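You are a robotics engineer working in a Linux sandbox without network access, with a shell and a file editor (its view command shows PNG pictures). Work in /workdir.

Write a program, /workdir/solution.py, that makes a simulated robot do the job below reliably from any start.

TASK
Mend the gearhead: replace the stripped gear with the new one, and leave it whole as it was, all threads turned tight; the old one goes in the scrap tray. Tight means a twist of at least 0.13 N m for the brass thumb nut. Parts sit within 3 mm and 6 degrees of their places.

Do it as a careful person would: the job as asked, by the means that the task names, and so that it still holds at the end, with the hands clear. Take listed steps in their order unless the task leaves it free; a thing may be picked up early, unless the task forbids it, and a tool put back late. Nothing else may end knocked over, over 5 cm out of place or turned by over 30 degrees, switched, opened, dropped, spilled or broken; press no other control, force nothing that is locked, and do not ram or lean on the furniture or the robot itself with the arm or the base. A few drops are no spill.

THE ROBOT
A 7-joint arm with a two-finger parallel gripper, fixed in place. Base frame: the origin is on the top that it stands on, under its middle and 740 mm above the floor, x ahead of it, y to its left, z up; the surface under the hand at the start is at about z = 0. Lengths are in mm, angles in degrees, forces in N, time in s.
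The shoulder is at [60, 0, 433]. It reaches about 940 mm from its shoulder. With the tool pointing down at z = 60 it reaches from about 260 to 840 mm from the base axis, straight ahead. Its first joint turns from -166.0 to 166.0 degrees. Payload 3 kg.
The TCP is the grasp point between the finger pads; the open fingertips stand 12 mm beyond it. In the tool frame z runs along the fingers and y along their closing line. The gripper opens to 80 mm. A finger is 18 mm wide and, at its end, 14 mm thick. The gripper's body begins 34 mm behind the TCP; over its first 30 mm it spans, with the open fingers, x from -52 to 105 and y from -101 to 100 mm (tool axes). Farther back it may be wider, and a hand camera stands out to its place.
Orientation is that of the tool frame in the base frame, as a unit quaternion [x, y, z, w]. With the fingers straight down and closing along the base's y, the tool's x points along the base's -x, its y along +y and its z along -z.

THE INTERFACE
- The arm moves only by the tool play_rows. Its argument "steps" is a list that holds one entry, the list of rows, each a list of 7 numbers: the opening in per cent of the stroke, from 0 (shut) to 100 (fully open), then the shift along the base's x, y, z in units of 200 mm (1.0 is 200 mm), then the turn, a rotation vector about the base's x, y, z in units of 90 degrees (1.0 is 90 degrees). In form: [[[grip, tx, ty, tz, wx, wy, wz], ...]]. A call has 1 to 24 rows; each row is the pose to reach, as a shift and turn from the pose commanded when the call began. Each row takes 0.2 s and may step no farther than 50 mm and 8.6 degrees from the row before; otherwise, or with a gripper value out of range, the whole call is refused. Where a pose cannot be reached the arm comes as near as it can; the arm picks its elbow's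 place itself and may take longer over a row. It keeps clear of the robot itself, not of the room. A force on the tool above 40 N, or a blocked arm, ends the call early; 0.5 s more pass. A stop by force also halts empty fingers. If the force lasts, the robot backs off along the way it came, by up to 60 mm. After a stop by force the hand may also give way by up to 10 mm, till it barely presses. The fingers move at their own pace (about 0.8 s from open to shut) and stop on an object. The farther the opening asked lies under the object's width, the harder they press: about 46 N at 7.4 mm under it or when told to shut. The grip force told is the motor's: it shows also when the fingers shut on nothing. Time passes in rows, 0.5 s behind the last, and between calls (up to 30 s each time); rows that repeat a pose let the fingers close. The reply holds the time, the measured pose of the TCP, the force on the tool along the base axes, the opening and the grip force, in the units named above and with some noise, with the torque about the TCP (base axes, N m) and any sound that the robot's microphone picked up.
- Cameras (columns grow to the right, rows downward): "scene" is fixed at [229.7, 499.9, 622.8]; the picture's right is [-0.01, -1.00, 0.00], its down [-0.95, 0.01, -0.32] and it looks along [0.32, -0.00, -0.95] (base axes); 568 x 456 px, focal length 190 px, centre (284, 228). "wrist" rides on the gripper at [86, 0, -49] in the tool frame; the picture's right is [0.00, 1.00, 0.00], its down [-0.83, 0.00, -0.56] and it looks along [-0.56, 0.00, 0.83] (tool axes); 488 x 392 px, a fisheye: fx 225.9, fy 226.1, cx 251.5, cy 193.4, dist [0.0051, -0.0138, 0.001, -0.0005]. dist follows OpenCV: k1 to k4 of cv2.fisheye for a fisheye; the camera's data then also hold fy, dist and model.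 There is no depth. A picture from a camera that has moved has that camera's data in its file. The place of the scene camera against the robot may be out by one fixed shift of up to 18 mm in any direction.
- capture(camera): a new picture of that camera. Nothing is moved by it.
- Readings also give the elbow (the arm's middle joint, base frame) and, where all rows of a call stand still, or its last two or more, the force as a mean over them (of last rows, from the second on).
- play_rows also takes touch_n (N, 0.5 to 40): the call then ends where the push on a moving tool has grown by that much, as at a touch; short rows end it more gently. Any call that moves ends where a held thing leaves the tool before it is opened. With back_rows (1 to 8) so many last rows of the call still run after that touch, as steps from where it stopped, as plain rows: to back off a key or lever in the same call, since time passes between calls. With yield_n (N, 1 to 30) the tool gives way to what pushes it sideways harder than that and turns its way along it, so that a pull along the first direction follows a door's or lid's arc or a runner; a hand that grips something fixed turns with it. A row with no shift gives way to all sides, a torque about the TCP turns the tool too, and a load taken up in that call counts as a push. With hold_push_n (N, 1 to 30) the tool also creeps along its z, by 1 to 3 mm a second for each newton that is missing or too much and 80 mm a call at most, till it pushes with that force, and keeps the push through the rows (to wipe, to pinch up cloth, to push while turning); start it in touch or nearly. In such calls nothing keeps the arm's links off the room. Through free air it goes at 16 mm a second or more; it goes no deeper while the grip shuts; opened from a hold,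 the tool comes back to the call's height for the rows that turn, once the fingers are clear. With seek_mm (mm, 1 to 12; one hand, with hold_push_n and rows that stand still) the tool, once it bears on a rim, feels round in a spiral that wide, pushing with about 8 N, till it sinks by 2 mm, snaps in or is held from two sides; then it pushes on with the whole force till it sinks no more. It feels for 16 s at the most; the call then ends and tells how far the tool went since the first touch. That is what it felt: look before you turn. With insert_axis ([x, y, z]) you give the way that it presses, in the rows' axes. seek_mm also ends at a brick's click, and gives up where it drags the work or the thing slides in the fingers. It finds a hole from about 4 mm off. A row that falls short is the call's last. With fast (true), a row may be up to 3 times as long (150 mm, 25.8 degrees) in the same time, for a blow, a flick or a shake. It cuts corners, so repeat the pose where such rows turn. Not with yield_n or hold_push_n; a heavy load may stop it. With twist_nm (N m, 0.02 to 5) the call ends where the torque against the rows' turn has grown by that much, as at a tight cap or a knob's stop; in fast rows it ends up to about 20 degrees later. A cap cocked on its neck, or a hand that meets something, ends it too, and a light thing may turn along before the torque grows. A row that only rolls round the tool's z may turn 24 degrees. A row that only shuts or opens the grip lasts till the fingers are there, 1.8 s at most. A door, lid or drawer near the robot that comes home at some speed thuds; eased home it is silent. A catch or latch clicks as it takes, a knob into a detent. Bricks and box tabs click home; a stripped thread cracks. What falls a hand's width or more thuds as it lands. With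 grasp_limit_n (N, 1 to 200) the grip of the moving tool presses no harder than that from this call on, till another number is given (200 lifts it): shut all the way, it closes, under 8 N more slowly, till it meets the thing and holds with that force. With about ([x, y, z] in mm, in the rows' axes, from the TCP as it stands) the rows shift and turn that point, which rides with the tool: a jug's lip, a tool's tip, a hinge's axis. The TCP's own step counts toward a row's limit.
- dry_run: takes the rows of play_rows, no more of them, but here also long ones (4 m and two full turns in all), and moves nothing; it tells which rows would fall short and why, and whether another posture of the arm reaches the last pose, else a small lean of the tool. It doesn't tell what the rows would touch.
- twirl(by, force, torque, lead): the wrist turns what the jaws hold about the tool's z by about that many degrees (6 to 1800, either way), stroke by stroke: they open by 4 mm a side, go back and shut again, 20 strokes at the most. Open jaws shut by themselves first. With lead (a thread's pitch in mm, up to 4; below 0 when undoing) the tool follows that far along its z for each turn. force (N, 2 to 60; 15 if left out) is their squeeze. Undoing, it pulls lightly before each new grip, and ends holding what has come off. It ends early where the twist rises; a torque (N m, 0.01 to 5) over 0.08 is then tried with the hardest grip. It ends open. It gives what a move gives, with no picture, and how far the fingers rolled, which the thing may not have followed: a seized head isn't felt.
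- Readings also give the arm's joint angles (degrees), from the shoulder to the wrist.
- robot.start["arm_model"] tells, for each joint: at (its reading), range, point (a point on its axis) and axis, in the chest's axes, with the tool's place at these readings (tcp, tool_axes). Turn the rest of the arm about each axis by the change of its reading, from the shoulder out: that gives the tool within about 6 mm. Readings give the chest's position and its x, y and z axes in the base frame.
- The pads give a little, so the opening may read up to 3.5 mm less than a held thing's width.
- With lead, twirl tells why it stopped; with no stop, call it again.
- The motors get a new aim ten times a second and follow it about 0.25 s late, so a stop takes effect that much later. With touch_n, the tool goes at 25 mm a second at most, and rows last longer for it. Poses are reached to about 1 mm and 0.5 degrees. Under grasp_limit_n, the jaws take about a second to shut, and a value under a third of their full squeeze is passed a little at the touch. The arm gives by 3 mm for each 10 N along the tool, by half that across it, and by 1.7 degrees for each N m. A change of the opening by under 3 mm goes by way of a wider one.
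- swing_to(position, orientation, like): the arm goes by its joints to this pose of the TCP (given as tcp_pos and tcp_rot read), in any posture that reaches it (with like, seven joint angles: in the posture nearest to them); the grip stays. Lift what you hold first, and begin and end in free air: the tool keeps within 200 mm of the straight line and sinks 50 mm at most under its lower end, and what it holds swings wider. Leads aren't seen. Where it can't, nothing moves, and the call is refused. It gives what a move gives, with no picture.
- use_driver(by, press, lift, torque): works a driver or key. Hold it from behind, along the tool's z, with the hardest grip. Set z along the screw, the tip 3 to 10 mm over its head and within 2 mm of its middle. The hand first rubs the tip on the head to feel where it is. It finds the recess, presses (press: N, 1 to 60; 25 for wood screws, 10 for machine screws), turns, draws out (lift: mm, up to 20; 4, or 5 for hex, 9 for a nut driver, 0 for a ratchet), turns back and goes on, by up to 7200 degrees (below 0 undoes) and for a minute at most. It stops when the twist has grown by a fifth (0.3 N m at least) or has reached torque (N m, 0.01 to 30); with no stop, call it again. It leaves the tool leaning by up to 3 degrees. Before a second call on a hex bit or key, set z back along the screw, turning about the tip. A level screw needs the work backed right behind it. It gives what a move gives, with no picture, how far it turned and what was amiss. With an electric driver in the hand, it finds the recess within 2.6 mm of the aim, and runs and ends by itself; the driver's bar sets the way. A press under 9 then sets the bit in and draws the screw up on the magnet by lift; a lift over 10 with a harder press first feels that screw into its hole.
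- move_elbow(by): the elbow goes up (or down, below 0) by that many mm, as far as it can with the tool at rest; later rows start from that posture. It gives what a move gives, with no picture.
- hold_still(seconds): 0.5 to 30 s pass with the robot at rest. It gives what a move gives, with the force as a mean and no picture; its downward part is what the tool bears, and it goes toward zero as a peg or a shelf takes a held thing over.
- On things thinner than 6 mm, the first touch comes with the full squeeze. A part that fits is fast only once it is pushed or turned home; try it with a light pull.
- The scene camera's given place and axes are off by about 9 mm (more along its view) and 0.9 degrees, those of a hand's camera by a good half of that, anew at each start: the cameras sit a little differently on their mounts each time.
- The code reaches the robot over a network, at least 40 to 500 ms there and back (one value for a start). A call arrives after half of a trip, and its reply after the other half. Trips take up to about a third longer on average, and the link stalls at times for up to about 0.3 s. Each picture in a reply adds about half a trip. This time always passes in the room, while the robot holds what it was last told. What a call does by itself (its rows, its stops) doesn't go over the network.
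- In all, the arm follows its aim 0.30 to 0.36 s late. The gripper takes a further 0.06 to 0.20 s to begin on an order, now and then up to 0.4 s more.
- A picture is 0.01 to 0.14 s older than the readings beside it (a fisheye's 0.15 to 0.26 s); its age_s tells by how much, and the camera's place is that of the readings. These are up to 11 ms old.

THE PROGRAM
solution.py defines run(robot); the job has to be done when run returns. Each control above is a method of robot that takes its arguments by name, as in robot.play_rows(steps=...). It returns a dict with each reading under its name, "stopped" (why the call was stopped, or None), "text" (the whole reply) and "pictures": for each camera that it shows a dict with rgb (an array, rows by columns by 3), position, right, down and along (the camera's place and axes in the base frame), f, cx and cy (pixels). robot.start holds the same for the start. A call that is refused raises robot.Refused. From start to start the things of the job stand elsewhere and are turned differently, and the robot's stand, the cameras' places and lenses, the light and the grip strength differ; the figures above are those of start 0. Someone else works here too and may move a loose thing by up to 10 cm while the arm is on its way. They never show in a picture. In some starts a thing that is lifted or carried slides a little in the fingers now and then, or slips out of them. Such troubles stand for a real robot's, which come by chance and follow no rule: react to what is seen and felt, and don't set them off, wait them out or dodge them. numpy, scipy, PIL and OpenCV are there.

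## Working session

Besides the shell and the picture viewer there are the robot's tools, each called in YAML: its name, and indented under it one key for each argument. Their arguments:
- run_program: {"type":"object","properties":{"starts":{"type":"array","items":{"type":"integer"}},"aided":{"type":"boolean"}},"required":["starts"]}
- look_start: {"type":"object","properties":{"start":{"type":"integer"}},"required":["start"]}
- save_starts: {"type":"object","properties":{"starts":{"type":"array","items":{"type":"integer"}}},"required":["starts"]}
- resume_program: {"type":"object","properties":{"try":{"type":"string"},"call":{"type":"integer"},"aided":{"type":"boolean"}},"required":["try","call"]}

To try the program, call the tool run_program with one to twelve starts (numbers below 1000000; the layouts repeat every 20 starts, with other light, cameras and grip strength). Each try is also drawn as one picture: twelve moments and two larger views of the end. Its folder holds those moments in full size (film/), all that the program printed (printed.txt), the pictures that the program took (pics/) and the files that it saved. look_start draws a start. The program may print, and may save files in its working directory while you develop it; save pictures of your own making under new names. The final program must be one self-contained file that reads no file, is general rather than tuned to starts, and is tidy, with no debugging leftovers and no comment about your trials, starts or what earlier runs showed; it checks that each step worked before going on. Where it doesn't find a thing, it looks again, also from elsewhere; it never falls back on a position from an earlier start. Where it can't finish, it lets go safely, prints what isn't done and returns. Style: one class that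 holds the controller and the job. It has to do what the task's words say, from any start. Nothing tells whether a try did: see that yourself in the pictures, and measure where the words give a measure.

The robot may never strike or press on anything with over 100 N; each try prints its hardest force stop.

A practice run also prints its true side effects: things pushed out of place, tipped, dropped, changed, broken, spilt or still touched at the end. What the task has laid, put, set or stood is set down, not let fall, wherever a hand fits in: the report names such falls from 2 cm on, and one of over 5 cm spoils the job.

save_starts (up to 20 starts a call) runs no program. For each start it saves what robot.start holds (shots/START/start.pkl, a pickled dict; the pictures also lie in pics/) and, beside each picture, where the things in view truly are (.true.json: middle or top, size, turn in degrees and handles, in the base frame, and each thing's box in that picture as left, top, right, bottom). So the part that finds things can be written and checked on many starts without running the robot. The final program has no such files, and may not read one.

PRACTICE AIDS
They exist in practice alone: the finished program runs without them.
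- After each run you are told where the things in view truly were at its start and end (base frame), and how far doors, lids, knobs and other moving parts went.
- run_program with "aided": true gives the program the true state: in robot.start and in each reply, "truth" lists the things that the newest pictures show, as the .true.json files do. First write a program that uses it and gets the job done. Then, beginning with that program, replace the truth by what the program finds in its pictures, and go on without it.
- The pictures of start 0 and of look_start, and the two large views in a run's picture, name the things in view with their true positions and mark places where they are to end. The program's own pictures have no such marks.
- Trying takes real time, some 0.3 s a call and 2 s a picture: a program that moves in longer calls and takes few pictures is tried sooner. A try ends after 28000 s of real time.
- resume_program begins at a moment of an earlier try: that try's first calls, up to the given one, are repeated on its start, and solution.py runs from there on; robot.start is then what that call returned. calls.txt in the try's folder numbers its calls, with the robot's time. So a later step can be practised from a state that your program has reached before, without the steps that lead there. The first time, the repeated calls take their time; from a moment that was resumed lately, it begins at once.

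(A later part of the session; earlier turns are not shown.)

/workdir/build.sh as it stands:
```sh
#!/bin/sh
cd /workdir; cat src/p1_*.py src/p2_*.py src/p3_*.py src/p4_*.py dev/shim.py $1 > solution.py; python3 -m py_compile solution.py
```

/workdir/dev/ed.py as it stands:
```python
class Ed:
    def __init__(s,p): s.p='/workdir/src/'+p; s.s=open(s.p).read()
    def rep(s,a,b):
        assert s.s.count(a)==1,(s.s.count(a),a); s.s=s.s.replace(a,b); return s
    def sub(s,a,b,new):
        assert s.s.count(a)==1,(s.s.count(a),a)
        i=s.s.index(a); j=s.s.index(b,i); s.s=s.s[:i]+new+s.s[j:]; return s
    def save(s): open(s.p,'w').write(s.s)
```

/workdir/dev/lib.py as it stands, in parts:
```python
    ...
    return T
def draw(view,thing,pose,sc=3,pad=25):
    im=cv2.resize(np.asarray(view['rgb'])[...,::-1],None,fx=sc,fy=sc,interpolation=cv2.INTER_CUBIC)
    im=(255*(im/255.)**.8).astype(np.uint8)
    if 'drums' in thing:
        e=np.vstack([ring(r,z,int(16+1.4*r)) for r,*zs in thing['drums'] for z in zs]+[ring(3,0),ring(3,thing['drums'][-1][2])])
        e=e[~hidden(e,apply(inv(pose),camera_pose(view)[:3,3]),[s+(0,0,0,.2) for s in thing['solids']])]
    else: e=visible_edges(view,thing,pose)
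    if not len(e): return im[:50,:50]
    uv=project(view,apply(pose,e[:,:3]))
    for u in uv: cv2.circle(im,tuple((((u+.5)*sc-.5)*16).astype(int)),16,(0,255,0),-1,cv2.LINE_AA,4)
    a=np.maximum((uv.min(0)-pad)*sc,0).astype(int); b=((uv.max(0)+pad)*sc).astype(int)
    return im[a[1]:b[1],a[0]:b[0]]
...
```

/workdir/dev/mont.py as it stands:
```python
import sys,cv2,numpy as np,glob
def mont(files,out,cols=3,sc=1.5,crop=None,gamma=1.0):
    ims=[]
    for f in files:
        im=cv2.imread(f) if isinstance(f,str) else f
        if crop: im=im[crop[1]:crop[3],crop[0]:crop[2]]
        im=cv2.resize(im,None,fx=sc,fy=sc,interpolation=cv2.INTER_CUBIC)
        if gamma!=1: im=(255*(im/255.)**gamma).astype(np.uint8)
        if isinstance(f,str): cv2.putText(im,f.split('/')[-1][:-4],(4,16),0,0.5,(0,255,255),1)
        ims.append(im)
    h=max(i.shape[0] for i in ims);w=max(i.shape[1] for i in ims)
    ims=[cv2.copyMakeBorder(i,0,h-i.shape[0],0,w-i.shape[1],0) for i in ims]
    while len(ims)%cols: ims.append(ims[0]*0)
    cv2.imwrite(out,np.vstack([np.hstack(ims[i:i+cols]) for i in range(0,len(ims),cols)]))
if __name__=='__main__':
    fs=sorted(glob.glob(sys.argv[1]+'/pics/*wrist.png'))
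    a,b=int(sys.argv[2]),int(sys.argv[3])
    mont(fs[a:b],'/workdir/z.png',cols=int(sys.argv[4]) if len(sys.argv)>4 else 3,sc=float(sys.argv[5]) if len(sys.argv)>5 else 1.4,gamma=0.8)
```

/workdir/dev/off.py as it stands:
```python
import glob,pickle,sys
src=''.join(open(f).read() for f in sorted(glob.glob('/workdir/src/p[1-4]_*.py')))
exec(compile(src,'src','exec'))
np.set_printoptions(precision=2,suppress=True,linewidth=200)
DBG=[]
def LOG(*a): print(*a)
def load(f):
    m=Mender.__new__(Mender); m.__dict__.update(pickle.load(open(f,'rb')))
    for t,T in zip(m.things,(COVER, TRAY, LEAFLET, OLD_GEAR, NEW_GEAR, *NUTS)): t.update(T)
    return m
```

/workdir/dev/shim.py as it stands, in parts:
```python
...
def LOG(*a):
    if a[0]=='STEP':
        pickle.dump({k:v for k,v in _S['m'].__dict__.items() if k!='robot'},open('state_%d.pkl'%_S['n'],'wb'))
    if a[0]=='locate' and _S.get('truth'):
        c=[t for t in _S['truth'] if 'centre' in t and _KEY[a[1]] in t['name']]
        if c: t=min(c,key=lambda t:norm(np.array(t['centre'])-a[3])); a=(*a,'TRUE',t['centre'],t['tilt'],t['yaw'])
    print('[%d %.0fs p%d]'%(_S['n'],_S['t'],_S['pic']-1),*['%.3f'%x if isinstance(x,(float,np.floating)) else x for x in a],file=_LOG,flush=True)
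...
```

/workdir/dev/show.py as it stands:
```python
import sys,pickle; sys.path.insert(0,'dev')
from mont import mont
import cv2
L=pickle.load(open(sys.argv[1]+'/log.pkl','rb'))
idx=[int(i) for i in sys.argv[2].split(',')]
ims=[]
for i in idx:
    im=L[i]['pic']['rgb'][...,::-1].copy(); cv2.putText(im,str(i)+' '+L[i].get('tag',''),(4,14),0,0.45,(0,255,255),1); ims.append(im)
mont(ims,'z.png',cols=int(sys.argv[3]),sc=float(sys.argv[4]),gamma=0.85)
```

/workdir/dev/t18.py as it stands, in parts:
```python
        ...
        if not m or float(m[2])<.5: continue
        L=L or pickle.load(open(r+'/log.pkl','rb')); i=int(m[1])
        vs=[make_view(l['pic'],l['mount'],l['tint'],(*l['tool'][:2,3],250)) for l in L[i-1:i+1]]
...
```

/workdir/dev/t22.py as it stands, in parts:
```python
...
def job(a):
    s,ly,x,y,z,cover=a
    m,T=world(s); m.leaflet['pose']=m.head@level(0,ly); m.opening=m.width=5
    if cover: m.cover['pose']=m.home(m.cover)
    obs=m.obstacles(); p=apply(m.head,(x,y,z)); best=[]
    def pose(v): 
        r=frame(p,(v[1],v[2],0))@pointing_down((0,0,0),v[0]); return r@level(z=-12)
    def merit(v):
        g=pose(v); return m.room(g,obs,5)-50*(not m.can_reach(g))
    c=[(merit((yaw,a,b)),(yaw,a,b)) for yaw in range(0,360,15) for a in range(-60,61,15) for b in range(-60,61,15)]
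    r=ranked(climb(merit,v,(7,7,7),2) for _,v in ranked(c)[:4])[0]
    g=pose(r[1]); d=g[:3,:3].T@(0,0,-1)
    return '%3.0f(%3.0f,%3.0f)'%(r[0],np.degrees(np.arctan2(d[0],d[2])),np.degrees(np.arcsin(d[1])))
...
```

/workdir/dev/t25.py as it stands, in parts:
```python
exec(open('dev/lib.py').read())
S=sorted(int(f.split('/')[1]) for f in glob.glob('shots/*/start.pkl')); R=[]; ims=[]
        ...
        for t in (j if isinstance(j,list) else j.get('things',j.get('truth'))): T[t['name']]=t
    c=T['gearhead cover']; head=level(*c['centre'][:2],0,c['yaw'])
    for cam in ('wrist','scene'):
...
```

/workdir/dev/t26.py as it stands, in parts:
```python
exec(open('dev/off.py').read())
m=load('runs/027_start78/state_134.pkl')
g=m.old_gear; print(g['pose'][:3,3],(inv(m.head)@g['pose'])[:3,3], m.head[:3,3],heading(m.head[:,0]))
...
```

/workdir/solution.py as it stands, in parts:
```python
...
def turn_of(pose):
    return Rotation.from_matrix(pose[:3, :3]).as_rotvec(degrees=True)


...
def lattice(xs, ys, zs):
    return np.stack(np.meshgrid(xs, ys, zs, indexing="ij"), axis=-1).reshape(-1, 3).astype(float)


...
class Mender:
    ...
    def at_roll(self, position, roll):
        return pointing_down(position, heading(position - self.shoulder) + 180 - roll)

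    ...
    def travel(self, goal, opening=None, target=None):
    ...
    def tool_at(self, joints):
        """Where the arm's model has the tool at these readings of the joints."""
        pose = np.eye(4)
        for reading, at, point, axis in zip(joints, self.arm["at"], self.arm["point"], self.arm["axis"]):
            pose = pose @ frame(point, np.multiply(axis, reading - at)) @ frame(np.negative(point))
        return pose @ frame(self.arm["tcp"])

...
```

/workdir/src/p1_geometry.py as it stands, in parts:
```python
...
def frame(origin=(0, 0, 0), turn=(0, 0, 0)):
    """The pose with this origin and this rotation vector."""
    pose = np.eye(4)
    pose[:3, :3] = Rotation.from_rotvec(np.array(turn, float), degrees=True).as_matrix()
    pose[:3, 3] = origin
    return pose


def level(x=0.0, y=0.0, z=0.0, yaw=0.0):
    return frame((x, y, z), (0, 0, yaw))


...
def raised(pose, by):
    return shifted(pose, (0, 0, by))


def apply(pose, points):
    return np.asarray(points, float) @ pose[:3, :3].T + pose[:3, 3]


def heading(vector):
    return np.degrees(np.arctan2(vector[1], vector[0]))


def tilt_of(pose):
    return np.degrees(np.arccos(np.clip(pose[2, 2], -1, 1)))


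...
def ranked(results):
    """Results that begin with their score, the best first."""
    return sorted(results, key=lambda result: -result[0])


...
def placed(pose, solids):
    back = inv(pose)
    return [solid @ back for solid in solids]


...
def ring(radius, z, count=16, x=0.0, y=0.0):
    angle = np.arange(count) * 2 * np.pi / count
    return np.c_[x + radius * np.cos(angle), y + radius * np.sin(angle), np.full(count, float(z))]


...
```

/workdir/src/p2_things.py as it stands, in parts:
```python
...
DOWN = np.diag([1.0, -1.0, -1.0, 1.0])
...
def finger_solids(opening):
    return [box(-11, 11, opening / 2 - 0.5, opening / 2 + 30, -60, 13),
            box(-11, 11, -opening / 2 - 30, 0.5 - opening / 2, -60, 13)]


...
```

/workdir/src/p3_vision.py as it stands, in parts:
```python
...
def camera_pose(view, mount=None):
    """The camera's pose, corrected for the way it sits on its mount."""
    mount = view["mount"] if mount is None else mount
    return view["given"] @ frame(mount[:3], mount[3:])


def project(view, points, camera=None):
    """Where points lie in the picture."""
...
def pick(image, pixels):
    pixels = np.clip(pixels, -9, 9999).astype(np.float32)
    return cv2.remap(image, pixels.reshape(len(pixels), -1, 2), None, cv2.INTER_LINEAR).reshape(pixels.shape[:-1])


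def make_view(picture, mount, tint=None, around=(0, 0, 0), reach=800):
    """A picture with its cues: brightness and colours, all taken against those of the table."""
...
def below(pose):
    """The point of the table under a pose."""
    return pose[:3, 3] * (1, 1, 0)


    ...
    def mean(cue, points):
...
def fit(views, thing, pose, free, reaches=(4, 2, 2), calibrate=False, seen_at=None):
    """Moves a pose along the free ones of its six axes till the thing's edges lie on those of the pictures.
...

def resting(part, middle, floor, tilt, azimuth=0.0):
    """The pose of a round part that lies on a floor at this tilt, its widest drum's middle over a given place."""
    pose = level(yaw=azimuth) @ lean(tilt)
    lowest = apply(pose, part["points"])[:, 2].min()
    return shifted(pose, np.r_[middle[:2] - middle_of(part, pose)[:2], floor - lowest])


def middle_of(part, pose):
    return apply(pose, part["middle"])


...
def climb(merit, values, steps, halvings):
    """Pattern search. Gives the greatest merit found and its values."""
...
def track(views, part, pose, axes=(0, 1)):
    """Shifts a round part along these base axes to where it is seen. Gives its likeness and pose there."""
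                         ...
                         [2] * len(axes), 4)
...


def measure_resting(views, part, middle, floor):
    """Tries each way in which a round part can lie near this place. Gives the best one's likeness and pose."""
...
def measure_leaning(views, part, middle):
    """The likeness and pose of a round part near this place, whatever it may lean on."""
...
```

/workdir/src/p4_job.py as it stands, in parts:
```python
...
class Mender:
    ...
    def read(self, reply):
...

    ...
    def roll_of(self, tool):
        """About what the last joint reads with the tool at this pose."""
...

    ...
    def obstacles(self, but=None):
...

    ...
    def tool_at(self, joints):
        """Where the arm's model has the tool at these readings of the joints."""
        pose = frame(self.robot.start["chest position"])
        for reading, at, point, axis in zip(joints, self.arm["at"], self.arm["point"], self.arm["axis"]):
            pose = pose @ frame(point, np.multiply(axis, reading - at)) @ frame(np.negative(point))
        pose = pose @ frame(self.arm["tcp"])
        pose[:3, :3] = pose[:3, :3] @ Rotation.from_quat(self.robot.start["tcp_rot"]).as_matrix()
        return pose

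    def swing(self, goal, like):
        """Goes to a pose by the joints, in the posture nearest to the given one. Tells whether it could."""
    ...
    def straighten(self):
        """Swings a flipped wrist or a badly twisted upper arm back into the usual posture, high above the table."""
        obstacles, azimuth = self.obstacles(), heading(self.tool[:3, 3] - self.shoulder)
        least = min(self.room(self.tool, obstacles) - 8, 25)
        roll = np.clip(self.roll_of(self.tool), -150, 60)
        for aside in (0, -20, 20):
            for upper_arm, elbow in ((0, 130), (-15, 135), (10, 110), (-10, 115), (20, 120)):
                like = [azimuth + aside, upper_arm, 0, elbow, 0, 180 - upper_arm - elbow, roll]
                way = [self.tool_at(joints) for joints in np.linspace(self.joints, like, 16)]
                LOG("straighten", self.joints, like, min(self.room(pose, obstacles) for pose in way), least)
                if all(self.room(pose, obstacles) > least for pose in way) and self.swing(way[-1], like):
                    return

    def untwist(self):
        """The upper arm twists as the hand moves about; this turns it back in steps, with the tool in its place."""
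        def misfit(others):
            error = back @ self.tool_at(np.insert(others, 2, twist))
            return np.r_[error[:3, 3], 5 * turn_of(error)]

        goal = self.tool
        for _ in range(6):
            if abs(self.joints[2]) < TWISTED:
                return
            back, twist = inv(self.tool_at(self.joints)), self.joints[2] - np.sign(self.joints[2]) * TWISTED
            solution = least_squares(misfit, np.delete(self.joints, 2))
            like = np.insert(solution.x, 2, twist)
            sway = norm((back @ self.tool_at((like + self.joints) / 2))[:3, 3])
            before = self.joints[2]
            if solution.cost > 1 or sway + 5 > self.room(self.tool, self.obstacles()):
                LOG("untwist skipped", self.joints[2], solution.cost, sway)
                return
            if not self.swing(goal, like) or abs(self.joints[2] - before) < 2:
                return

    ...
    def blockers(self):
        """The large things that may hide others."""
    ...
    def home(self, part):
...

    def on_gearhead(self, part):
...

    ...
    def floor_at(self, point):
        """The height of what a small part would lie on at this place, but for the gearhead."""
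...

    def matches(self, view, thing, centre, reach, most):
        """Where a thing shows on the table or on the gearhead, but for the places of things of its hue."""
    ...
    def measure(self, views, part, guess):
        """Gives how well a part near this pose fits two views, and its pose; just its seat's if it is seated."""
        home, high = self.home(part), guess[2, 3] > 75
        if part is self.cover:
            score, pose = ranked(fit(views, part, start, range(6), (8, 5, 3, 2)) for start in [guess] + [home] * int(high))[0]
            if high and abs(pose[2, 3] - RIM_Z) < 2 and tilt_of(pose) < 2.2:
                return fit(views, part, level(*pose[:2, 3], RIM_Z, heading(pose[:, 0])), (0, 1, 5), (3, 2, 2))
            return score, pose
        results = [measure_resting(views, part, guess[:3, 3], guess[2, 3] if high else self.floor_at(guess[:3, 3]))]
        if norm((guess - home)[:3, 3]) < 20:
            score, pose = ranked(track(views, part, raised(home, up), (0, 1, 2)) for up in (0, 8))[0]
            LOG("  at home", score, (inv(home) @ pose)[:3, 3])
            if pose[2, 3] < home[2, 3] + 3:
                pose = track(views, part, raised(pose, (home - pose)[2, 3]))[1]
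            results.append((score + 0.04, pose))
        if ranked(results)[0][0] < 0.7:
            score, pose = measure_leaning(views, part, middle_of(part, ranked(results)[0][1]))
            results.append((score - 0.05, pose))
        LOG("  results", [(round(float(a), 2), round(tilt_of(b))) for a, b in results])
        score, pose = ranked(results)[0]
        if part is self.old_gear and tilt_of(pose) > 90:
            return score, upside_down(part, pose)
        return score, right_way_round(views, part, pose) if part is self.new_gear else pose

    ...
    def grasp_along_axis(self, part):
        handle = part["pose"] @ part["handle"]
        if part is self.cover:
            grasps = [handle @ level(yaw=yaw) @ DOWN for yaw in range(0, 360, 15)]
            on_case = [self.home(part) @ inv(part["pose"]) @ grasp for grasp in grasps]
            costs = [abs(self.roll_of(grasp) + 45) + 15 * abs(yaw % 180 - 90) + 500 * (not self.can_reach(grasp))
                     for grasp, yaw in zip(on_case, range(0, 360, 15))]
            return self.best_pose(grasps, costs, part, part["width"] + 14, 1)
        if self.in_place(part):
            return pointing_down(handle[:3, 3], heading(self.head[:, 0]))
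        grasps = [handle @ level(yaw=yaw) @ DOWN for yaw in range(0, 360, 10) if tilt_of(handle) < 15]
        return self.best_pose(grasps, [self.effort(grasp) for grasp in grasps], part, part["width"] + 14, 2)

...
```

View /workdir/z.png

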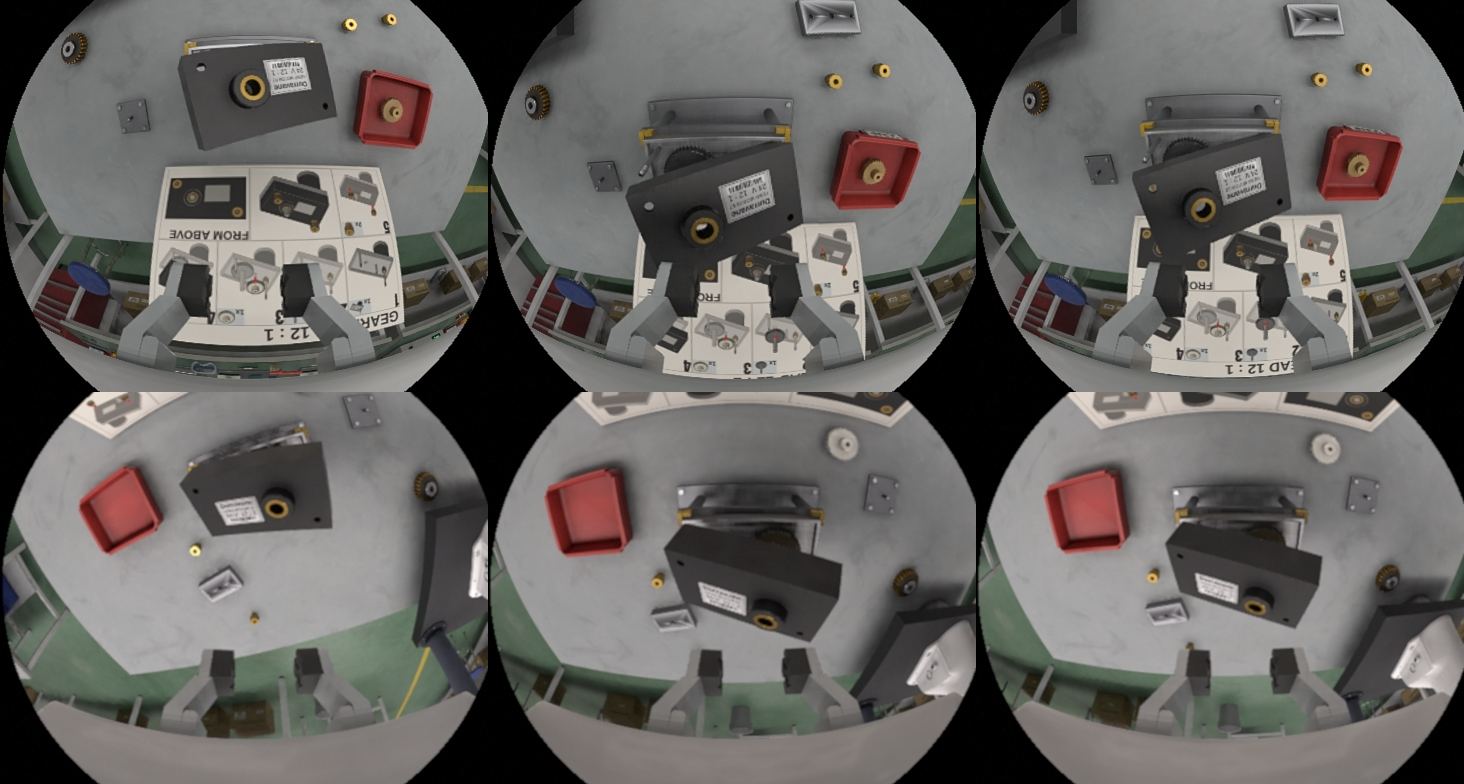

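```bash
cd /workdir && python3 - <<'E'
import sys; sys.path.insert(0,'dev')
from ed import Ed
e=Ed('p3_vision.py')
e.rep('''def resting(part, middle''','''def fit_askew(views, thing, guess):
    """Like fit, for a thing that may lie at a tilt: its marks give the poses from which the edges are fitted."""
    def merit(values):
        pose, total = guess @ pivot @ frame(values[:3], values[3:]) @ inv(pivot), 0.0
        for view, camera in zip(views, cameras):
            pixels = project(view, apply(pose, points), camera)
            for (cue, on, off, low, high), first in zip(thing["marks"], firsts):
                seen = pick(view[cue], pixels[first:first + len(on) + len(off)])
                total += np.tanh((seen[:len(on)].mean() - seen[len(on):].mean() - low) / (high - low) / 2)
        return total

    marks = [np.vstack(mark[1:3]) for mark in thing["marks"]]
    points, firsts = np.vstack(marks), np.cumsum([0, *map(len, marks)])
    pivot, cameras = frame(marks[0].mean(axis=0)), [camera_pose(view) for view in views]
    rough = ranked(climb(merit, (0, 0, z, *turn), (6, 6, 6, 8, 8, 8), 2) for z in (0, 20) for turn in ring(22, 0, 6))
    return ranked(fit(views, thing, guess @ pivot @ frame(values[:3], values[3:]) @ inv(pivot), range(6), (8, 5, 3, 2))
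                  for _, values in rough[:4])[0]


def resting(part, middle''')
e.save()
E
cat > dev/t27.py <<'E'
exec(open('dev/off.py').read())
import time
sys.path.insert(0,'dev'); from mont import mont
s=open('dev/lib.py').read(); exec(s[s.index('def draw'):])
ims=[]
for r,st,pairs in (('65',197,((43,44),(43,45),(47,48),(50,51))),('72',88,((16,17),(16,18),(20,21),(23,24))),('62',0,((64,65),(64,66),(67,68),(67,69)))):
    d='runs/027_start'+r; L=pickle.load(open(d+'/log.pkl','rb'))
    m=load(d+'/state_%d.pkl'%(st or 84)); m.cover['pose']=raised(m.home(m.cover),38)
    for pr in pairs:
        V=[]
        for i in pr:
            v=make_view(L[i]['pic'],m.mount,m.tint,below(m.head),250); v.update(fingers=placed(L[i]['tool'],finger_solids(L[i]['width'])),blockers=m.blockers()); V.append(v)
        G=[m.home(m.cover)]+m.matches(V[0],m.cover,below(m.head),130,2)
        tr=[t for t in L[pr[1]]['truth'] if t['name']=='gearhead cover'][0]
        R=[]
        for g in G:
            t=time.time(); sc,p=fit_askew(V,m.cover,g); R.append((sc,p))
            print(r,pr,g[:3,3].round(),round(heading(g[:,0])),'->%.2f'%sc,apply(p,(0,0,24)).round(),round(tilt_of(p)),round(heading(p[:,0])),'true',tr['centre'],tr['tilt'],tr['yaw'],'%.1fs'%(time.time()-t))
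        ims.append(cv2.resize(draw(V[1],m.cover,ranked(R)[0][1],2),(360,280)))
mont(ims,'z.png',cols=4,sc=1.0,gamma=1)
E
python3 dev/t27.py
```

```text
65 (43, 44) [319. 380. 106.] -90 ->0.93 [324. 393. 158.] 29 -83 true [324.0, 393.0, 158.0] 29 -83.0 2.1s
65 (43, 44) [323. 400. 106.] -78 ->0.93 [324. 393. 158.] 29 -83 true [324.0, 393.0, 158.0] 29 -83.0 2.1s
65 (43, 44) [319. 397. 130.] -90 ->0.93 [324. 393. 158.] 29 -83 true [324.0, 393.0, 158.0] 29 -83.0 2.5s
65 (43, 45) [319. 380. 106.] -90 ->0.92 [324. 393. 158.] 29 -83 true [324.0, 393.0, 158.0] 29 -83.0 2.9s
65 (43, 45) [323. 400. 106.] -78 ->0.92 [324. 393. 158.] 29 -83 true [324.0, 393.0, 158.0] 29 -83.0 2.5s
65 (43, 45) [319. 397. 130.] -90 ->0.92 [324. 393. 158.] 29 -83 true [324.0, 393.0, 158.0] 29 -83.0 2.7s
65 (47, 48) [319. 380. 106.] -90 ->0.91 [324. 393. 157.] 28 -83 true [324.0, 393.0, 158.0] 29 -83.0 2.7s
65 (47, 48) [323. 397. 106.] -90 ->0.91 [324. 393. 157.] 28 -83 true [324.0, 393.0, 158.0] 29 -83.0 1.8s
65 (47, 48) [319. 400. 130.] -84 ->0.91 [324. 393. 157.] 28 -83 true [324.0, 393.0, 158.0] 29 -83.0 2.0s
65 (50, 51) [319. 380. 106.] -90 ->0.74 [323. 375. 129.] 18 -83 true [324.0, 393.0, 158.0] 29 -83.0 0.8s
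65 (50, 51) [359. 403.   0.] -36 ->0.32 [337. 397.  37.] 41 -38 true [324.0, 393.0, 158.0] 29 -83.0 1.4s
65 (50, 51) [449. 283.   0.] 0 ->0.26 [444. 271.  50.] 47 -2 true [324.0, 393.0, 158.0] 29 -83.0 2.1s
72 (16, 17) [271. 480. 106.] -90 ->0.81 [260. 485. 156.] 28 -97 true [260.0, 486.0, 156.0] 28 -97.0 2.3s
72 (16, 17) [251. 486. 106.] -120 ->0.81 [260. 485. 156.] 28 -97 true [260.0, 486.0, 156.0] 28 -97.0 1.8s
72 (16, 17) [257. 490. 130.] -114 ->0.81 [260. 485. 156.] 28 -97 true [260.0, 486.0, 156.0] 28 -97.0 2.2s
72 (16, 18) [271. 480. 106.] -90 ->0.81 [260. 485. 156.] 28 -97 true [260.0, 486.0, 156.0] 28 -97.0 2.2s
72 (16, 18) [251. 486. 106.] -120 ->0.81 [260. 485. 156.] 28 -97 true [260.0, 486.0, 156.0] 28 -97.0 2.2s
72 (16, 18) [257. 490. 130.] -114 ->0.81 [260. 485. 156.] 28 -97 true [260.0, 486.0, 156.0] 28 -97.0 2.5s
72 (20, 21) [271. 480. 106.] -90 ->0.90 [261. 485. 156.] 29 -97 true [260.0, 486.0, 156.0] 28 -97.0 2.3s
72 (20, 21) [254. 490. 106.] -108 ->0.90 [261. 485. 156.] 29 -97 true [260.0, 486.0, 156.0] 28 -97.0 2.1s
72 (20, 21) [257. 486. 130.] -114 ->0.90 [261. 485. 156.] 29 -97 true [260.0, 486.0, 156.0] 28 -97.0 2.5s
72 (23, 24) [271. 480. 106.] -90 ->0.90 [261. 485. 156.] 29 -97 true [260.0, 486.0, 156.0] 28 -97.0 2.7s
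72 (23, 24) [254. 486. 106.] -114 ->0.90 [261. 485. 156.] 29 -97 true [260.0, 486.0, 156.0] 28 -97.0 2.4s
72 (23, 24) [257. 490. 130.] -114 ->0.89 [261. 485. 156.] 29 -97 true [260.0, 486.0, 156.0] 28 -97.0 2.8s
62 (64, 65) [ 380. -270.  106.] -180 ->0.95 [ 380. -269.  160.] 21 -177 true [380.0, -268.0, 160.0] 21 -177.0 1.9s
62 (64, 65) [ 386. -254.  106.] 162 ->0.95 [ 380. -269.  160.] 21 -177 true [380.0, -268.0, 160.0] 21 -177.0 1.7s
62 (64, 65) [ 383. -264.  130.] 168 ->0.95 [ 380. -269.  160.] 21 -177 true [380.0, -268.0, 160.0] 21 -177.0 1.8s
62 (64, 66) [ 380. -270.  106.] -180 ->0.95 [ 380. -269.  160.] 21 -176 true [380.0, -268.0, 160.0] 21 -177.0 2.0s
62 (64, 66) [ 386. -254.  106.] 162 ->0.95 [ 380. -269.  160.] 21 -177 true [380.0, -268.0, 160.0] 21 -177.0 1.7s
62 (64, 66) [ 383. -264.  130.] 168 ->0.95 [ 380. -269.  160.] 21 -177 true [380.0, -268.0, 160.0] 21 -177.0 2.2s
62 (67, 68) [ 380. -270.  106.] -180 ->0.94 [ 380. -268.  160.] 21 -176 true [380.0, -268.0, 160.0] 21 -177.0 2.2s
62 (67, 68) [ 393. -274.  155.] 168 ->0.48 [ 382. -271.  164.] 19 -179 true [380.0, -268.0, 160.0] 21 -177.0 2.2s
62 (67, 68) [ 380. -264.  130.] 174 ->0.94 [ 380. -268.  160.] 21 -176 true [380.0, -268.0, 160.0] 21 -177.0 2.7s
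62 (67, 69) [ 380. -270.  106.] -180 ->0.94 [ 380. -268.  160.] 21 -176 true [380.0, -268.0, 160.0] 21 -177.0 2.7s
62 (67, 69) [ 393. -274.  155.] 168 ->0.76 [ 381. -269.  161.] 20 -177 true [380.0, -268.0, 160.0] 21 -177.0 2.4s
62 (67, 69) [ 380. -264.  130.] 174 ->0.94 [ 380. -268.  160.] 21 -176 true [380.0, -268.0, 160.0] 21 -177.0 2.6s
```

```bash
cd /workdir && python3 - <<'E'
import sys; sys.path.insert(0,'dev')
from ed import Ed
e=Ed('p4_job.py')
e.rep('''            score, pose = ranked(fit(views, part, start, range(6), (8, 5, 3, 2)) for start in [guess] + [home] * int(high))[0]
''','''            starts = [guess, home] if high else [guess]
            score, pose = ranked(fit(views, part, start, range(6), (8, 5, 3, 2)) for start in starts)[0]
            if score < 0.75:
                score, pose = ranked([(score, pose), fit_askew(views, part, guess)])[0]
''')
e.save()
E
grep -v -e untwist runs/027_start67/log.txt | grep -A22 'DROP new' | cut -c1-150
```

```text
[134 362s p26] DROP new gear [-14.   1. 236.]
[135 369s p26]   TRUE in hand new gear [-17.  -18.  116.3] 25
[135 369s p26] TROUBLE the new gear has left the fingers
[137 373s p26] STEP fit the new gear
[141 378s p28]   results [(0.59, 0), (0.56, 26)]
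[141 378s p28] locate new gear 0.587 [237.94 511.6  132.  ] 180.000 TRUE [238.0, 511.0, 119.0] 25 -99.000
[141 378s p28] stand_up (np.float64(-109.99999999999999), array([18.79, -6.84,  0.  ])) 18.600 50.000 2.647
[143 396s p29] sighting new gear 0.096 [237.94 511.22 132.  ] [ 0.   -0.38  0.  ]
[143 396s p29] TROUBLE the new gear is not where it was
[144 399s p29] STEP fit the new gear
[148 404s p31]   results [(0.54, 139), (0.54, 26)]
[148 404s p31] locate new gear 0.543 [233.79 517.28 102.46] 26.000 TRUE [238.0, 511.0, 119.0] 25 -99.000
[148 404s p31] TROUBLE the new gear lies where the hand cannot take it
[149 412s p31] STEP fit the new gear
[153 417s p33]   results [(0.54, 139), (0.52, 157)]
[153 417s p33] locate new gear 0.544 [242.26 500.37 129.56] 139.000 TRUE [238.0, 511.0, 119.0] 25 -99.000
[153 417s p33] TROUBLE the new gear lies where the hand cannot take it
[154 425s p33] STEP fit the new gear
[158 430s p35]   results [(0.56, 42), (0.55, 157)]
[158 430s p35] locate new gear 0.565 [244.29 500.5  129.49] 138.000 TRUE [238.0, 511.0, 119.0] 25 -99.000
[158 430s p35] TROUBLE the new gear lies where the hand cannot take it
[159 438s p35] STEP fit the new gear
[163 443s p37]   results [(0.55, 0), (0.53, 24)]
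```

```bash
cd /workdir && python3 dev/show.py runs/027_start67 27,28,29 3 1.0
```

```text
(no output)
```

View /workdir/z.png

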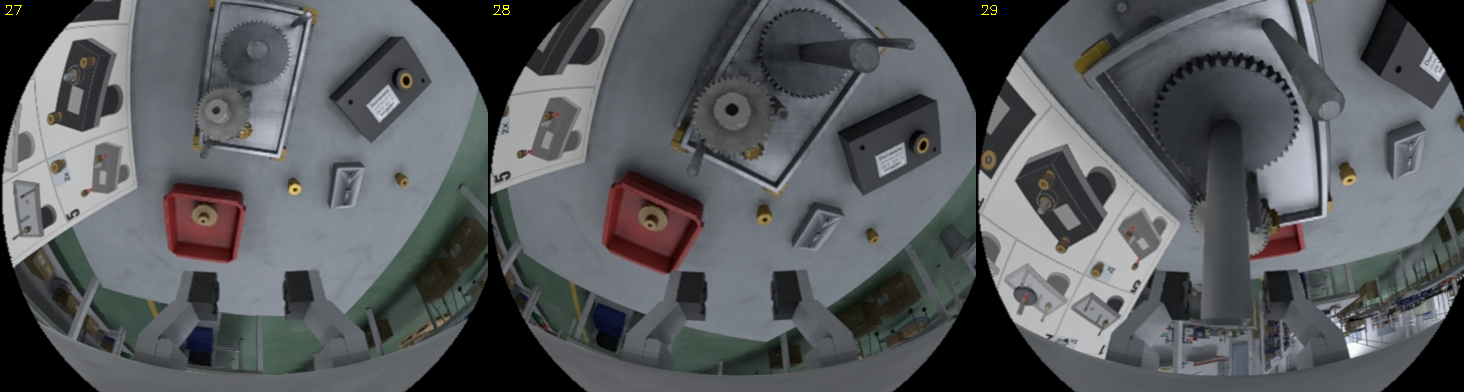

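```bash
cd /workdir && python3 - <<'E'
import sys; sys.path.insert(0,'dev')
from ed import Ed
e=Ed('p4_job.py')
e.sub('''        results = [measure_resting(views, part, guess[:3, 3], guess[2, 3] if high''','''        LOG("  results"''','''        score, pose = measure_resting(views, part, guess[:3, 3], guess[2, 3] if high else self.floor_at(guess[:3, 3]))
        results = [(score - 0.09 * (high and part["size"] > 20), pose)]
        if norm((guess - home)[:3, 3]) < 20:
            score, pose = ranked(track(views, part, raised(home, up), (0, 1, 2)) for up in (0, 8))[0]
            LOG("  at home", score, (inv(home) @ pose)[:3, 3])
            if pose[2, 3] < home[2, 3] + 3:
                pose = track(views, part, raised(pose, (home - pose)[2, 3]))[1]
            results.append((score + 0.04, pose))
        if ranked(results)[0][0] < 0.7:
            score, pose = measure_leaning(views, part, middle_of(part, ranked(results)[0][1]))
            results.append((score - 0.05, pose))
''')
e.rep('''        grasps = [handle @ level(yaw=yaw) @ DOWN for yaw in range(0, 360, 10) if tilt_of(handle) < 15]
''','''        if tilt_of(handle) > (45 if self.on_gearhead(part) else 15):
            return None
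        grasps = [handle @ level(yaw=yaw) @ DOWN for yaw in range(0, 360, 10)]
''')
e.save()
E
cat > dev/h5.py <<'E'


def HOOK(m):
    import os
    st=pickle.load(open(STATE,'rb'))
    for k in ('mount','tint','head','fixed','table','taken'): setattr(m,k,st[k])
    for t,s in zip(m.things,st['things']): t.update(pose=s['pose'],sure=s['sure'])
    BODY(m)
E
grep -n 'arm_model\|robot.start' src/*.py; cat dev/h3.py | head -30
```

```text
src/p4_job.py:10:        self.read(robot.start)
src/p4_job.py:12:        self.arm = robot.start["arm_model"]
src/p4_job.py:13:        self.shoulder = np.add(robot.start["chest position"], self.arm["point"][1])
src/p4_job.py:193:        pose = frame(self.robot.start["chest position"])
src/p4_job.py:197:        pose[:3, :3] = pose[:3, :3] @ Rotation.from_quat(self.robot.start["tcp_rot"]).as_matrix()
src/p4_job.py:321:            pictures = self.robot.start["pictures"].values()


def HOOK(m):
    m.move(raised(m.tool,80))
    m.move(shifted(m.tool,(130,20,0)))
    T=frame((300,500,430),(0,-90,0))@frame(turn=turn_of(m.tool))
    try: m.move(frame((260,490,430),(0,-45,0))@frame(turn=turn_of(m.tool))); m.move(T)
    except RuntimeError as e: print(e)
    print(m.joints); m.robot.capture(camera='scene')
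    for a in (90,90,90):
        try: m.move(m.tool@level(yaw=-a))
        except RuntimeError as e: print(e)
        print(m.joints); m.robot.capture(camera='scene')
```

```bash
cd /workdir && python3 - <<'E'
import sys; sys.path.insert(0,'dev')
from ed import Ed
e=Ed('p4_job.py')
e.rep('''        pose = pose @ frame(self.arm["tcp"])
        pose[:3, :3] = pose[:3, :3] @ Rotation.from_quat(self.robot.start["tcp_rot"]).as_matrix()
        return pose
''','''        return pose @ frame(self.arm["tcp"], turn_of(np.transpose(self.arm["tool_axes"])))
''')
e.rep('''        pose = frame(self.robot.start["chest position"])
''','''        pose = frame(self.chest)
''')
e.rep('''        self.arm = robot.start["arm_model"]
        self.shoulder = np.add(robot.start["chest position"], self.arm["point"][1])
''','''        self.arm, self.chest = robot.start["arm_model"], robot.start["chest position"]
        self.shoulder = np.add(self.chest, self.arm["point"][1])
''')
e.save()
E
cat > dev/mkres.py <<'E'
# usage: mkres.py RUNDIR STATE_CALL FIRST_STEP_INDEX [n_steps] -> builds solution.py that resumes there
import sys,pickle,base64,zlib,subprocess
d,c,k=sys.argv[1],sys.argv[2],int(sys.argv[3]); n=int(sys.argv[4]) if len(sys.argv)>4 else 9
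st=pickle.load(open(f'{d}/state_{c}.pkl','rb'))
keep={x:st[x] for x in ('mount','tint','head','fixed','table','taken','arm')}
keep['poses']=[(t['pose'],t['sure']) for t in st['things']]
b=base64.b64encode(zlib.compress(pickle.dumps(keep))).decode()
open('/tmp/res.py','w').write(f'''

import base64,zlib
_ST=pickle.loads(zlib.decompress(base64.b64decode({b!r})))
_run0=run
def run(robot):
    robot.start.setdefault('arm_model',_ST['arm']); _run0(robot)
def HOOK(m):
    for k in ('mount','tint','head','fixed','table','taken'): setattr(m,k,_ST[k])
    for t,(p,s) in zip(m.things,_ST['poses']): t.update(pose=p,sure=s)
    a=m.attempt; i=[-1]
    def attempt(*s):
        i[0]+=1
        return True if i[0]<{k} else a(*s) if i[0]<{k+n} else False
    m.attempt=attempt; m.run()
''')
subprocess.run(['./build.sh','/tmp/res.py'])
E
python3 dev/mkres.py runs/027_start73 138 5 1; grep -n '^13[6-9]' runs/027_start73/calls.txt | cut -c1-150; head -3 runs/027_start73/calls.txt | cut -c1-150
```

```text
136:136 362.6 s play_rows
137:137 364.2 s play_rows
138:138 366.7 s play_rows
139:139 370.9 s play_rows
1 5.8 s play_rows
2 6.0 s capture
3 10.6 s play_rows
```

resume_program:
  try: "runs/027_start73"
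  call: 138
  aided: true

```text
start 73: the program ran to its end; ended at 366 s after 0 calls; force stops 1, the hardest at 40 N; side effects: none; picture: runs/031_start73/film.png
truly, at the start (base frame, mm): steel output gear middle [478.0, 26.0, 134.0], turned -135.0 degrees; new gear middle [267.0, -51.0, 17.0], turned 20.0 degrees; gearhead cover middle [495.0, 43.0, 130.0], turned -135.0 degrees; brass thumb nut middle [554.0, 63.0, 153.0], turned -135.0 degrees; brass thumb nut middle [436.0, 22.0, 153.0], turned -135.0 degrees; scrap tray top [700.0, 191.0, 4.0], turned -135.0 degrees; mounting block middle [467.0, 269.0, 10.0], turned -122.0 degrees; gearhead case middle [495.0, 43.0, 83.0], turned -135.0 degrees
truly, at the end (base frame, mm): new gear middle [267.0, -51.0, 17.0], turned 20.0 degrees; gearhead cover middle [495.0, 42.0, 130.0], turned -135.0 degrees; brass thumb nut middle [435.0, 163.0, 12.0], turned -90.0 degrees; brass thumb nut middle [436.0, 21.0, 154.0], turned 95.0 degrees; scrap tray top [700.0, 191.0, 4.0], turned -135.0 degrees; dirty worm wheel middle [198.0, -113.0, 14.0], turned -122.0 degrees; gearhead case middle [495.0, 42.0, 83.0], turned -135.0 degrees; leaflet middle [574.0, -200.0, 133.0], turned -124.0 degrees; mounting block middle [467.0, 269.0, 10.0], turned -122.0 degrees
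Traceback (most recent call last):
  File "solution.py", line 1666, in run
    try: (globals().get('HOOK') or Mender.run)(m)
         ~~~~~~~~~~~~~~~~~~~~~~~~~~~~~~~~~~~~~^^^
  File "solution.py", line 1683, in HOOK
    m.attempt=attempt; m.run()
                       ~~~~~^^
  File "solution.py", line 1561, in run
    while steps and self.attempt(*steps[0]):
                    ~~~~~~~~~~~~^^^^^^^^^^^
  File "solution.py", line 1682, in attempt
    return True if i[0]<5 else a(*s) if i[0]<6 else False
                               ~^^^^
  File "solution.py", line 1572, in attempt
    LOG("STEP", name)
    ~~~^^^^^^^^^^^^^^
  File "solution.py", line 1619, in LOG
    pickle.dump({k:v for k,v in _S['m'].__dict__.items() if k!='robot'},open('state_%d.pkl'%_S['n'],'wb'))
    ~~~~~~~~~~~^^^^^^^^^^^^^^^^^^^^^^^^^^^^^^^^^^^^^^^^^^^^^^^^^^^^^^^^^^^^^^^^^^^^^^^^^^^^^^^^^^^^^^^^^^^
AttributeError: Can't get local object 'HOOK.<locals>.attempt'
sim 0 s, real 0 s, cpu 1
```

```bash
cd /workdir && sed -i "s/if k!='robot'}/if k not in('robot','attempt')}/" dev/shim.py && python3 dev/mkres.py runs/027_start73 138 5 1 && sed -i "s/    m.attempt=attempt; m.run()/    print(m.joints); m.travel(m.at_roll(np.array([400.,-50,250]),-45)); print(m.joints,m.tool[:3,3])/" solution.py
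```

```text
(no output)
```

resume_program:
  try: "runs/027_start73"
  call: 138
  aided: true

```text
start 73: the program ran to its end; ended at 369 s after 1 calls; force stops 0; side effects: none; picture: runs/032_start73/film.png
truly, at the start (base frame, mm): steel output gear middle [478.0, 26.0, 134.0], turned -135.0 degrees; new gear middle [267.0, -51.0, 17.0], turned 20.0 degrees; gearhead cover middle [495.0, 43.0, 130.0], turned -135.0 degrees; brass thumb nut middle [554.0, 63.0, 153.0], turned -135.0 degrees; brass thumb nut middle [436.0, 22.0, 153.0], turned -135.0 degrees; scrap tray top [700.0, 191.0, 4.0], turned -135.0 degrees; mounting block middle [467.0, 269.0, 10.0], turned -122.0 degrees; gearhead case middle [495.0, 43.0, 83.0], turned -135.0 degrees
truly, at the end (base frame, mm): steel output gear middle [478.0, 25.0, 134.0], turned -135.0 degrees; new gear middle [267.0, -51.0, 17.0], turned 20.0 degrees; gearhead cover middle [495.0, 42.0, 130.0], turned -135.0 degrees; brass thumb nut middle [435.0, 163.0, 12.0], turned -90.0 degrees; brass thumb nut middle [436.0, 21.0, 154.0], turned 95.0 degrees; scrap tray top [700.0, 191.0, 4.0], turned -135.0 degrees; gearhead case middle [495.0, 42.0, 83.0], turned -135.0 degrees; leaflet middle [574.0, -200.0, 133.0], turned -124.0 degrees; dirty worm wheel middle [198.0, -113.0, 14.0], turned -122.0 degrees; mounting block middle [467.0, 269.0, 10.0], turned -122.0 degrees
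[30.8, 24.8, -27.4, 165.5, 34.4, 21.4, -32.1]
[38.2, -21.4, -54.5, 164.9, -34.1, 32.3, -21.1] [398.6 -49.8 250.6]
sim 369 s, real 2 s, cpu 1
```

```bash
cd /workdir && d=$(ls -d runs/* | tail -1); cut -c1-200 $d/log.txt | head -20; cut -c1-300 $d/trace.txt | head
```

```text
1 play_ 10  t 368.7 [398.6, -49.8, 250.6] yaw -143.6 [-0.2 -0.2] F [0.27, -0.01, 0.21] Tz 0.01 w 57.9 0.1 j [38, -21, -54, 165, -34, 32, -21]  
   newkeys {}
```

```bash
cd /workdir && python3 dev/mkres.py runs/027_start73 138 5 1 && python3 - <<'E'
s=open('solution.py').read()
s=s.replace("    m.attempt=attempt; m.run()","""    m.cover['pose']=m.home(m.cover)
    for like in ([-22, 43, 18, 135, 151, -32, -157],[-60,-26,100,150,-57,23,-92],[-10,25,2,154,119,-1,-115]):
        m.travel(m.at_roll(np.array([380.,-90,330]),-45))
        T=m.tool_at(like); hi=raised(T,0)
        print('goal',T[:3,3], m.swing(hi,like), m.joints, m.tool[:3,3])
        m.travel(m.at_roll(np.array([430.,-90,250]),-45)); print(m.joints,m.tool[:3,3])""")
open('solution.py','w').write(s)
E
```

```text
(no output)
```

resume_program:
  try: "runs/027_start73"
  call: 138

```text
start 73: the program ran to its end; ended at 377 s after 3 calls; force stops 0; side effects: none; picture: runs/033_start73/film.png
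truly, at the start (base frame, mm): steel output gear middle [478.0, 26.0, 134.0], turned -135.0 degrees; new gear middle [267.0, -51.0, 17.0], turned 20.0 degrees; gearhead cover middle [495.0, 43.0, 130.0], turned -135.0 degrees; brass thumb nut middle [554.0, 63.0, 153.0], turned -135.0 degrees; brass thumb nut middle [436.0, 22.0, 153.0], turned -135.0 degrees; scrap tray top [700.0, 191.0, 4.0], turned -135.0 degrees; mounting block middle [467.0, 269.0, 10.0], turned -122.0 degrees; gearhead case middle [495.0, 43.0, 83.0], turned -135.0 degrees
truly, at the end (base frame, mm): new gear middle [267.0, -51.0, 17.0], turned 20.0 degrees; gearhead cover middle [495.0, 42.0, 130.0], turned -135.0 degrees; brass thumb nut middle [435.0, 163.0, 12.0], turned -90.0 degrees; brass thumb nut middle [436.0, 21.0, 154.0], turned 95.0 degrees; scrap tray top [700.0, 191.0, 4.0], turned -135.0 degrees; dirty worm wheel middle [198.0, -113.0, 14.0], turned -122.0 degrees; gearhead case middle [495.0, 42.0, 83.0], turned -135.0 degrees; leaflet middle [574.0, -200.0, 133.0], turned -124.0 degrees; mounting block middle [467.0, 269.0, 10.0], turned -122.0 degrees
goal [278.51 -50.14  86.84] True [-24.5, 43.4, 21.2, 135.7, 146.9, -32.7, -152.5] [279.  -49.7  86.8]
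Traceback (most recent call last):
  File "solution.py", line 1666, in run
    try: (globals().get('HOOK') or Mender.run)(m)
         ~~~~~~~~~~~~~~~~~~~~~~~~~~~~~~~~~~~~~^^^
  File "solution.py", line 1688, in HOOK
    m.travel(m.at_roll(np.array([430.,-90,250]),-45)); print(m.joints,m.tool[:3,3])
    ~~~~~~~~^^^^^^^^^^^^^^^^^^^^^^^^^^^^^^^^^^^^^^^^^
  File "solution.py", line 824, in travel
    self.follow(over + down)
    ~~~~~~~~~~~^^^^^^^^^^^^^
  File "solution.py", line 796, in follow
    if stopped := self.play(poses + way[-1:] * 2):
                  ~~~~~~~~~^^^^^^^^^^^^^^^^^^^^^^
  File "solution.py", line 693, in play
    raise RuntimeError("the arm fell short of a pose")
RuntimeError: the arm fell short of a pose
sim 377 s, real 11 s, cpu 2
```

```bash
cd /workdir && d=$(ls -d runs/* | tail -1); cut -c1-200 $d/log.txt | head -20; cut -c1-200 $d/trace.txt | head -20
```

```text
[2 374s p-1] straighten [-24.5, 43.4, 21.2, 135.7, 146.9, -32.7, -152.5] [np.float64(-12.791821037055163), 0, 0, 130, 0, 50, np.float64(-8.679038117738259)] -2.558 25
[2 374s p-1] straighten [-24.5, 43.4, 21.2, 135.7, 146.9, -32.7, -152.5] [np.float64(-12.791821037055163), -15, 0, 135, 0, 60, np.float64(-8.679038117738259)] 0.352 25
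[2 374s p-1] straighten [-24.5, 43.4, 21.2, 135.7, 146.9, -32.7, -152.5] [np.float64(-12.791821037055163), 10, 0, 110, 0, 60, np.float64(-8.679038117738259)] -30.725 25
[2 374s p-1] straighten [-24.5, 43.4, 21.2, 135.7, 146.9, -32.7, -152.5] [np.float64(-12.791821037055163), -10, 0, 115, 0, 75, np.float64(-8.679038117738259)] -7.719 25
[2 374s p-1] straighten [-24.5, 43.4, 21.2, 135.7, 146.9, -32.7, -152.5] [np.float64(-12.791821037055163), 20, 0, 120, 0, 40, np.float64(-8.679038117738259)] -33.678 25
[2 374s p-1] straighten [-24.5, 43.4, 21.2, 135.7, 146.9, -32.7, -152.5] [np.float64(-32.791821037055165), 0, 0, 130, 0, 50, np.float64(-8.679038117738259)] -15.159 25
[2 374s p-1] straighten [-24.5, 43.4, 21.2, 135.7, 146.9, -32.7, -152.5] [np.float64(-32.791821037055165), -15, 0, 135, 0, 60, np.float64(-8.679038117738259)] 6.852 25
[2 374s p-1] straighten [-24.5, 43.4, 21.2, 135.7, 146.9, -32.7, -152.5] [np.float64(-32.791821037055165), 10, 0, 110, 0, 60, np.float64(-8.679038117738259)] -39.509 25
[2 374s p-1] straighten [-24.5, 43.4, 21.2, 135.7, 146.9, -32.7, -152.5] [np.float64(-32.791821037055165), -10, 0, 115, 0, 75, np.float64(-8.679038117738259)] -20.364 25
[2 374s p-1] straighten [-24.5, 43.4, 21.2, 135.7, 146.9, -32.7, -152.5] [np.float64(-32.791821037055165), 20, 0, 120, 0, 40, np.float64(-8.679038117738259)] -46.657 25
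[2 374s p-1] straighten [-24.5, 43.4, 21.2, 135.7, 146.9, -32.7, -152.5] [np.float64(7.208178962944837), 0, 0, 130, 0, 50, np.float64(-8.679038117738259)] -11.786 25
[2 374s p-1] straighten [-24.5, 43.4, 21.2, 135.7, 146.9, -32.7, -152.5] [np.float64(7.208178962944837), -15, 0, 135, 0, 60, np.float64(-8.679038117738259)] -7.509 25
[2 374s p-1] straighten [-24.5, 43.4, 21.2, 135.7, 146.9, -32.7, -152.5] [np.float64(7.208178962944837), 10, 0, 110, 0, 60, np.float64(-8.679038117738259)] -15.217 25
[2 374s p-1] straighten [-24.5, 43.4, 21.2, 135.7, 146.9, -32.7, -152.5] [np.float64(7.208178962944837), -10, 0, 115, 0, 75, np.float64(-8.679038117738259)] -13.496 25
[2 374s p-1] straighten [-24.5, 43.4, 21.2, 135.7, 146.9, -32.7, -152.5] [np.float64(7.208178962944837), 20, 0, 120, 0, 40, np.float64(-8.679038117738259)] -16.811 25
1 play_ 9  t 368.8 [379.1, -90.5, 332.3] yaw -150.9 [-0.2 -0.2] F [0.07, -0.16, 0.54] Tz 0.01 w 57.9 0.1 j [30, -44, -50, 162, -40, 56, -15]  
   newkeys {}
2 swing  {'position': [278.5136257406145, -50.135815049772475, 86.83606835750822], 'like': [-22, 43, 18, 135, 151, -32, -157], 'orientation': [0.003839230442640585, 0.9768980025001337, -0.003096499678
3 play_ 10  t 377.1 [335.5, -66.9, 146.8] yaw -168.3 [-0.1 14.9] F [0.4, 0.7, 0.7] Tz -0.02 w 57.9 0.2 j [-21, 30, 13, 134, 163, -33, -185]  
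   newkeys {'out of reach, approached as far as the arm can': 'row 4 (row 4: joint 5, 6 at its end (1 is at the shoulder); short by 29.0 mm and 5.0 degrees)'}
```

```bash
cd /workdir && python3 - <<'E'
import sys; sys.path.insert(0,'dev')
from ed import Ed
e=Ed('p4_job.py')
e.sub('''        obstacles, azimuth = self.obstacles(), heading(self.tool[:3, 3] - self.shoulder)''','''    def untwist(''','''        obstacles, azimuth = self.obstacles(), heading(self.tool[:3, 3] - self.shoulder)
        roll, ways = np.clip(self.roll_of(self.tool), -150, 60), []
        for aside, upper_arm, elbow in lattice((0, -25, 25), (0, -15, -30), (120, 135)).tolist():
            arm = [azimuth + aside, upper_arm, 0, elbow]
            postures = [self.joints, arm + self.joints[4:], arm + [0, 180 - upper_arm - elbow, roll]]
            rooms = [self.room(self.tool_at(joints), obstacles)
                     for start, end in zip(postures, postures[1:]) for joints in np.linspace(start, end, 12)[1:]]
            ways.append((min(*rooms, 60), postures[1:]))
        room, postures = ranked(ways)[0]
        LOG("straighten", self.joints, room, postures)
        for like in postures if room > 10 else ():
            self.swing(self.tool_at(like), like)

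''')
e.save()
E
python3 dev/mkres.py runs/027_start73 138 5 1 && python3 - <<'E'
s=open('solution.py').read()
s=s.replace("    m.attempt=attempt; m.run()","""    m.cover['pose']=m.home(m.cover)
    for like in ([-22, 43, 18, 135, 151, -32, -157],[-100,-26,100,150,-57,23,-92],[-10,25,2,154,119,-1,-115]):
        m.travel(m.at_roll(np.array([380.,-90,330]),-45))
        T=m.tool_at(like); hi=raised(T,0)
        print('goal',T[:3,3], m.swing(hi,like), m.joints, m.tool[:3,3])
        m.travel(m.at_roll(np.array([430.,-90,250]),-45)); print(m.joints,m.tool[:3,3])""")
open('solution.py','w').write(s)
E
```

```text
(no output)
```

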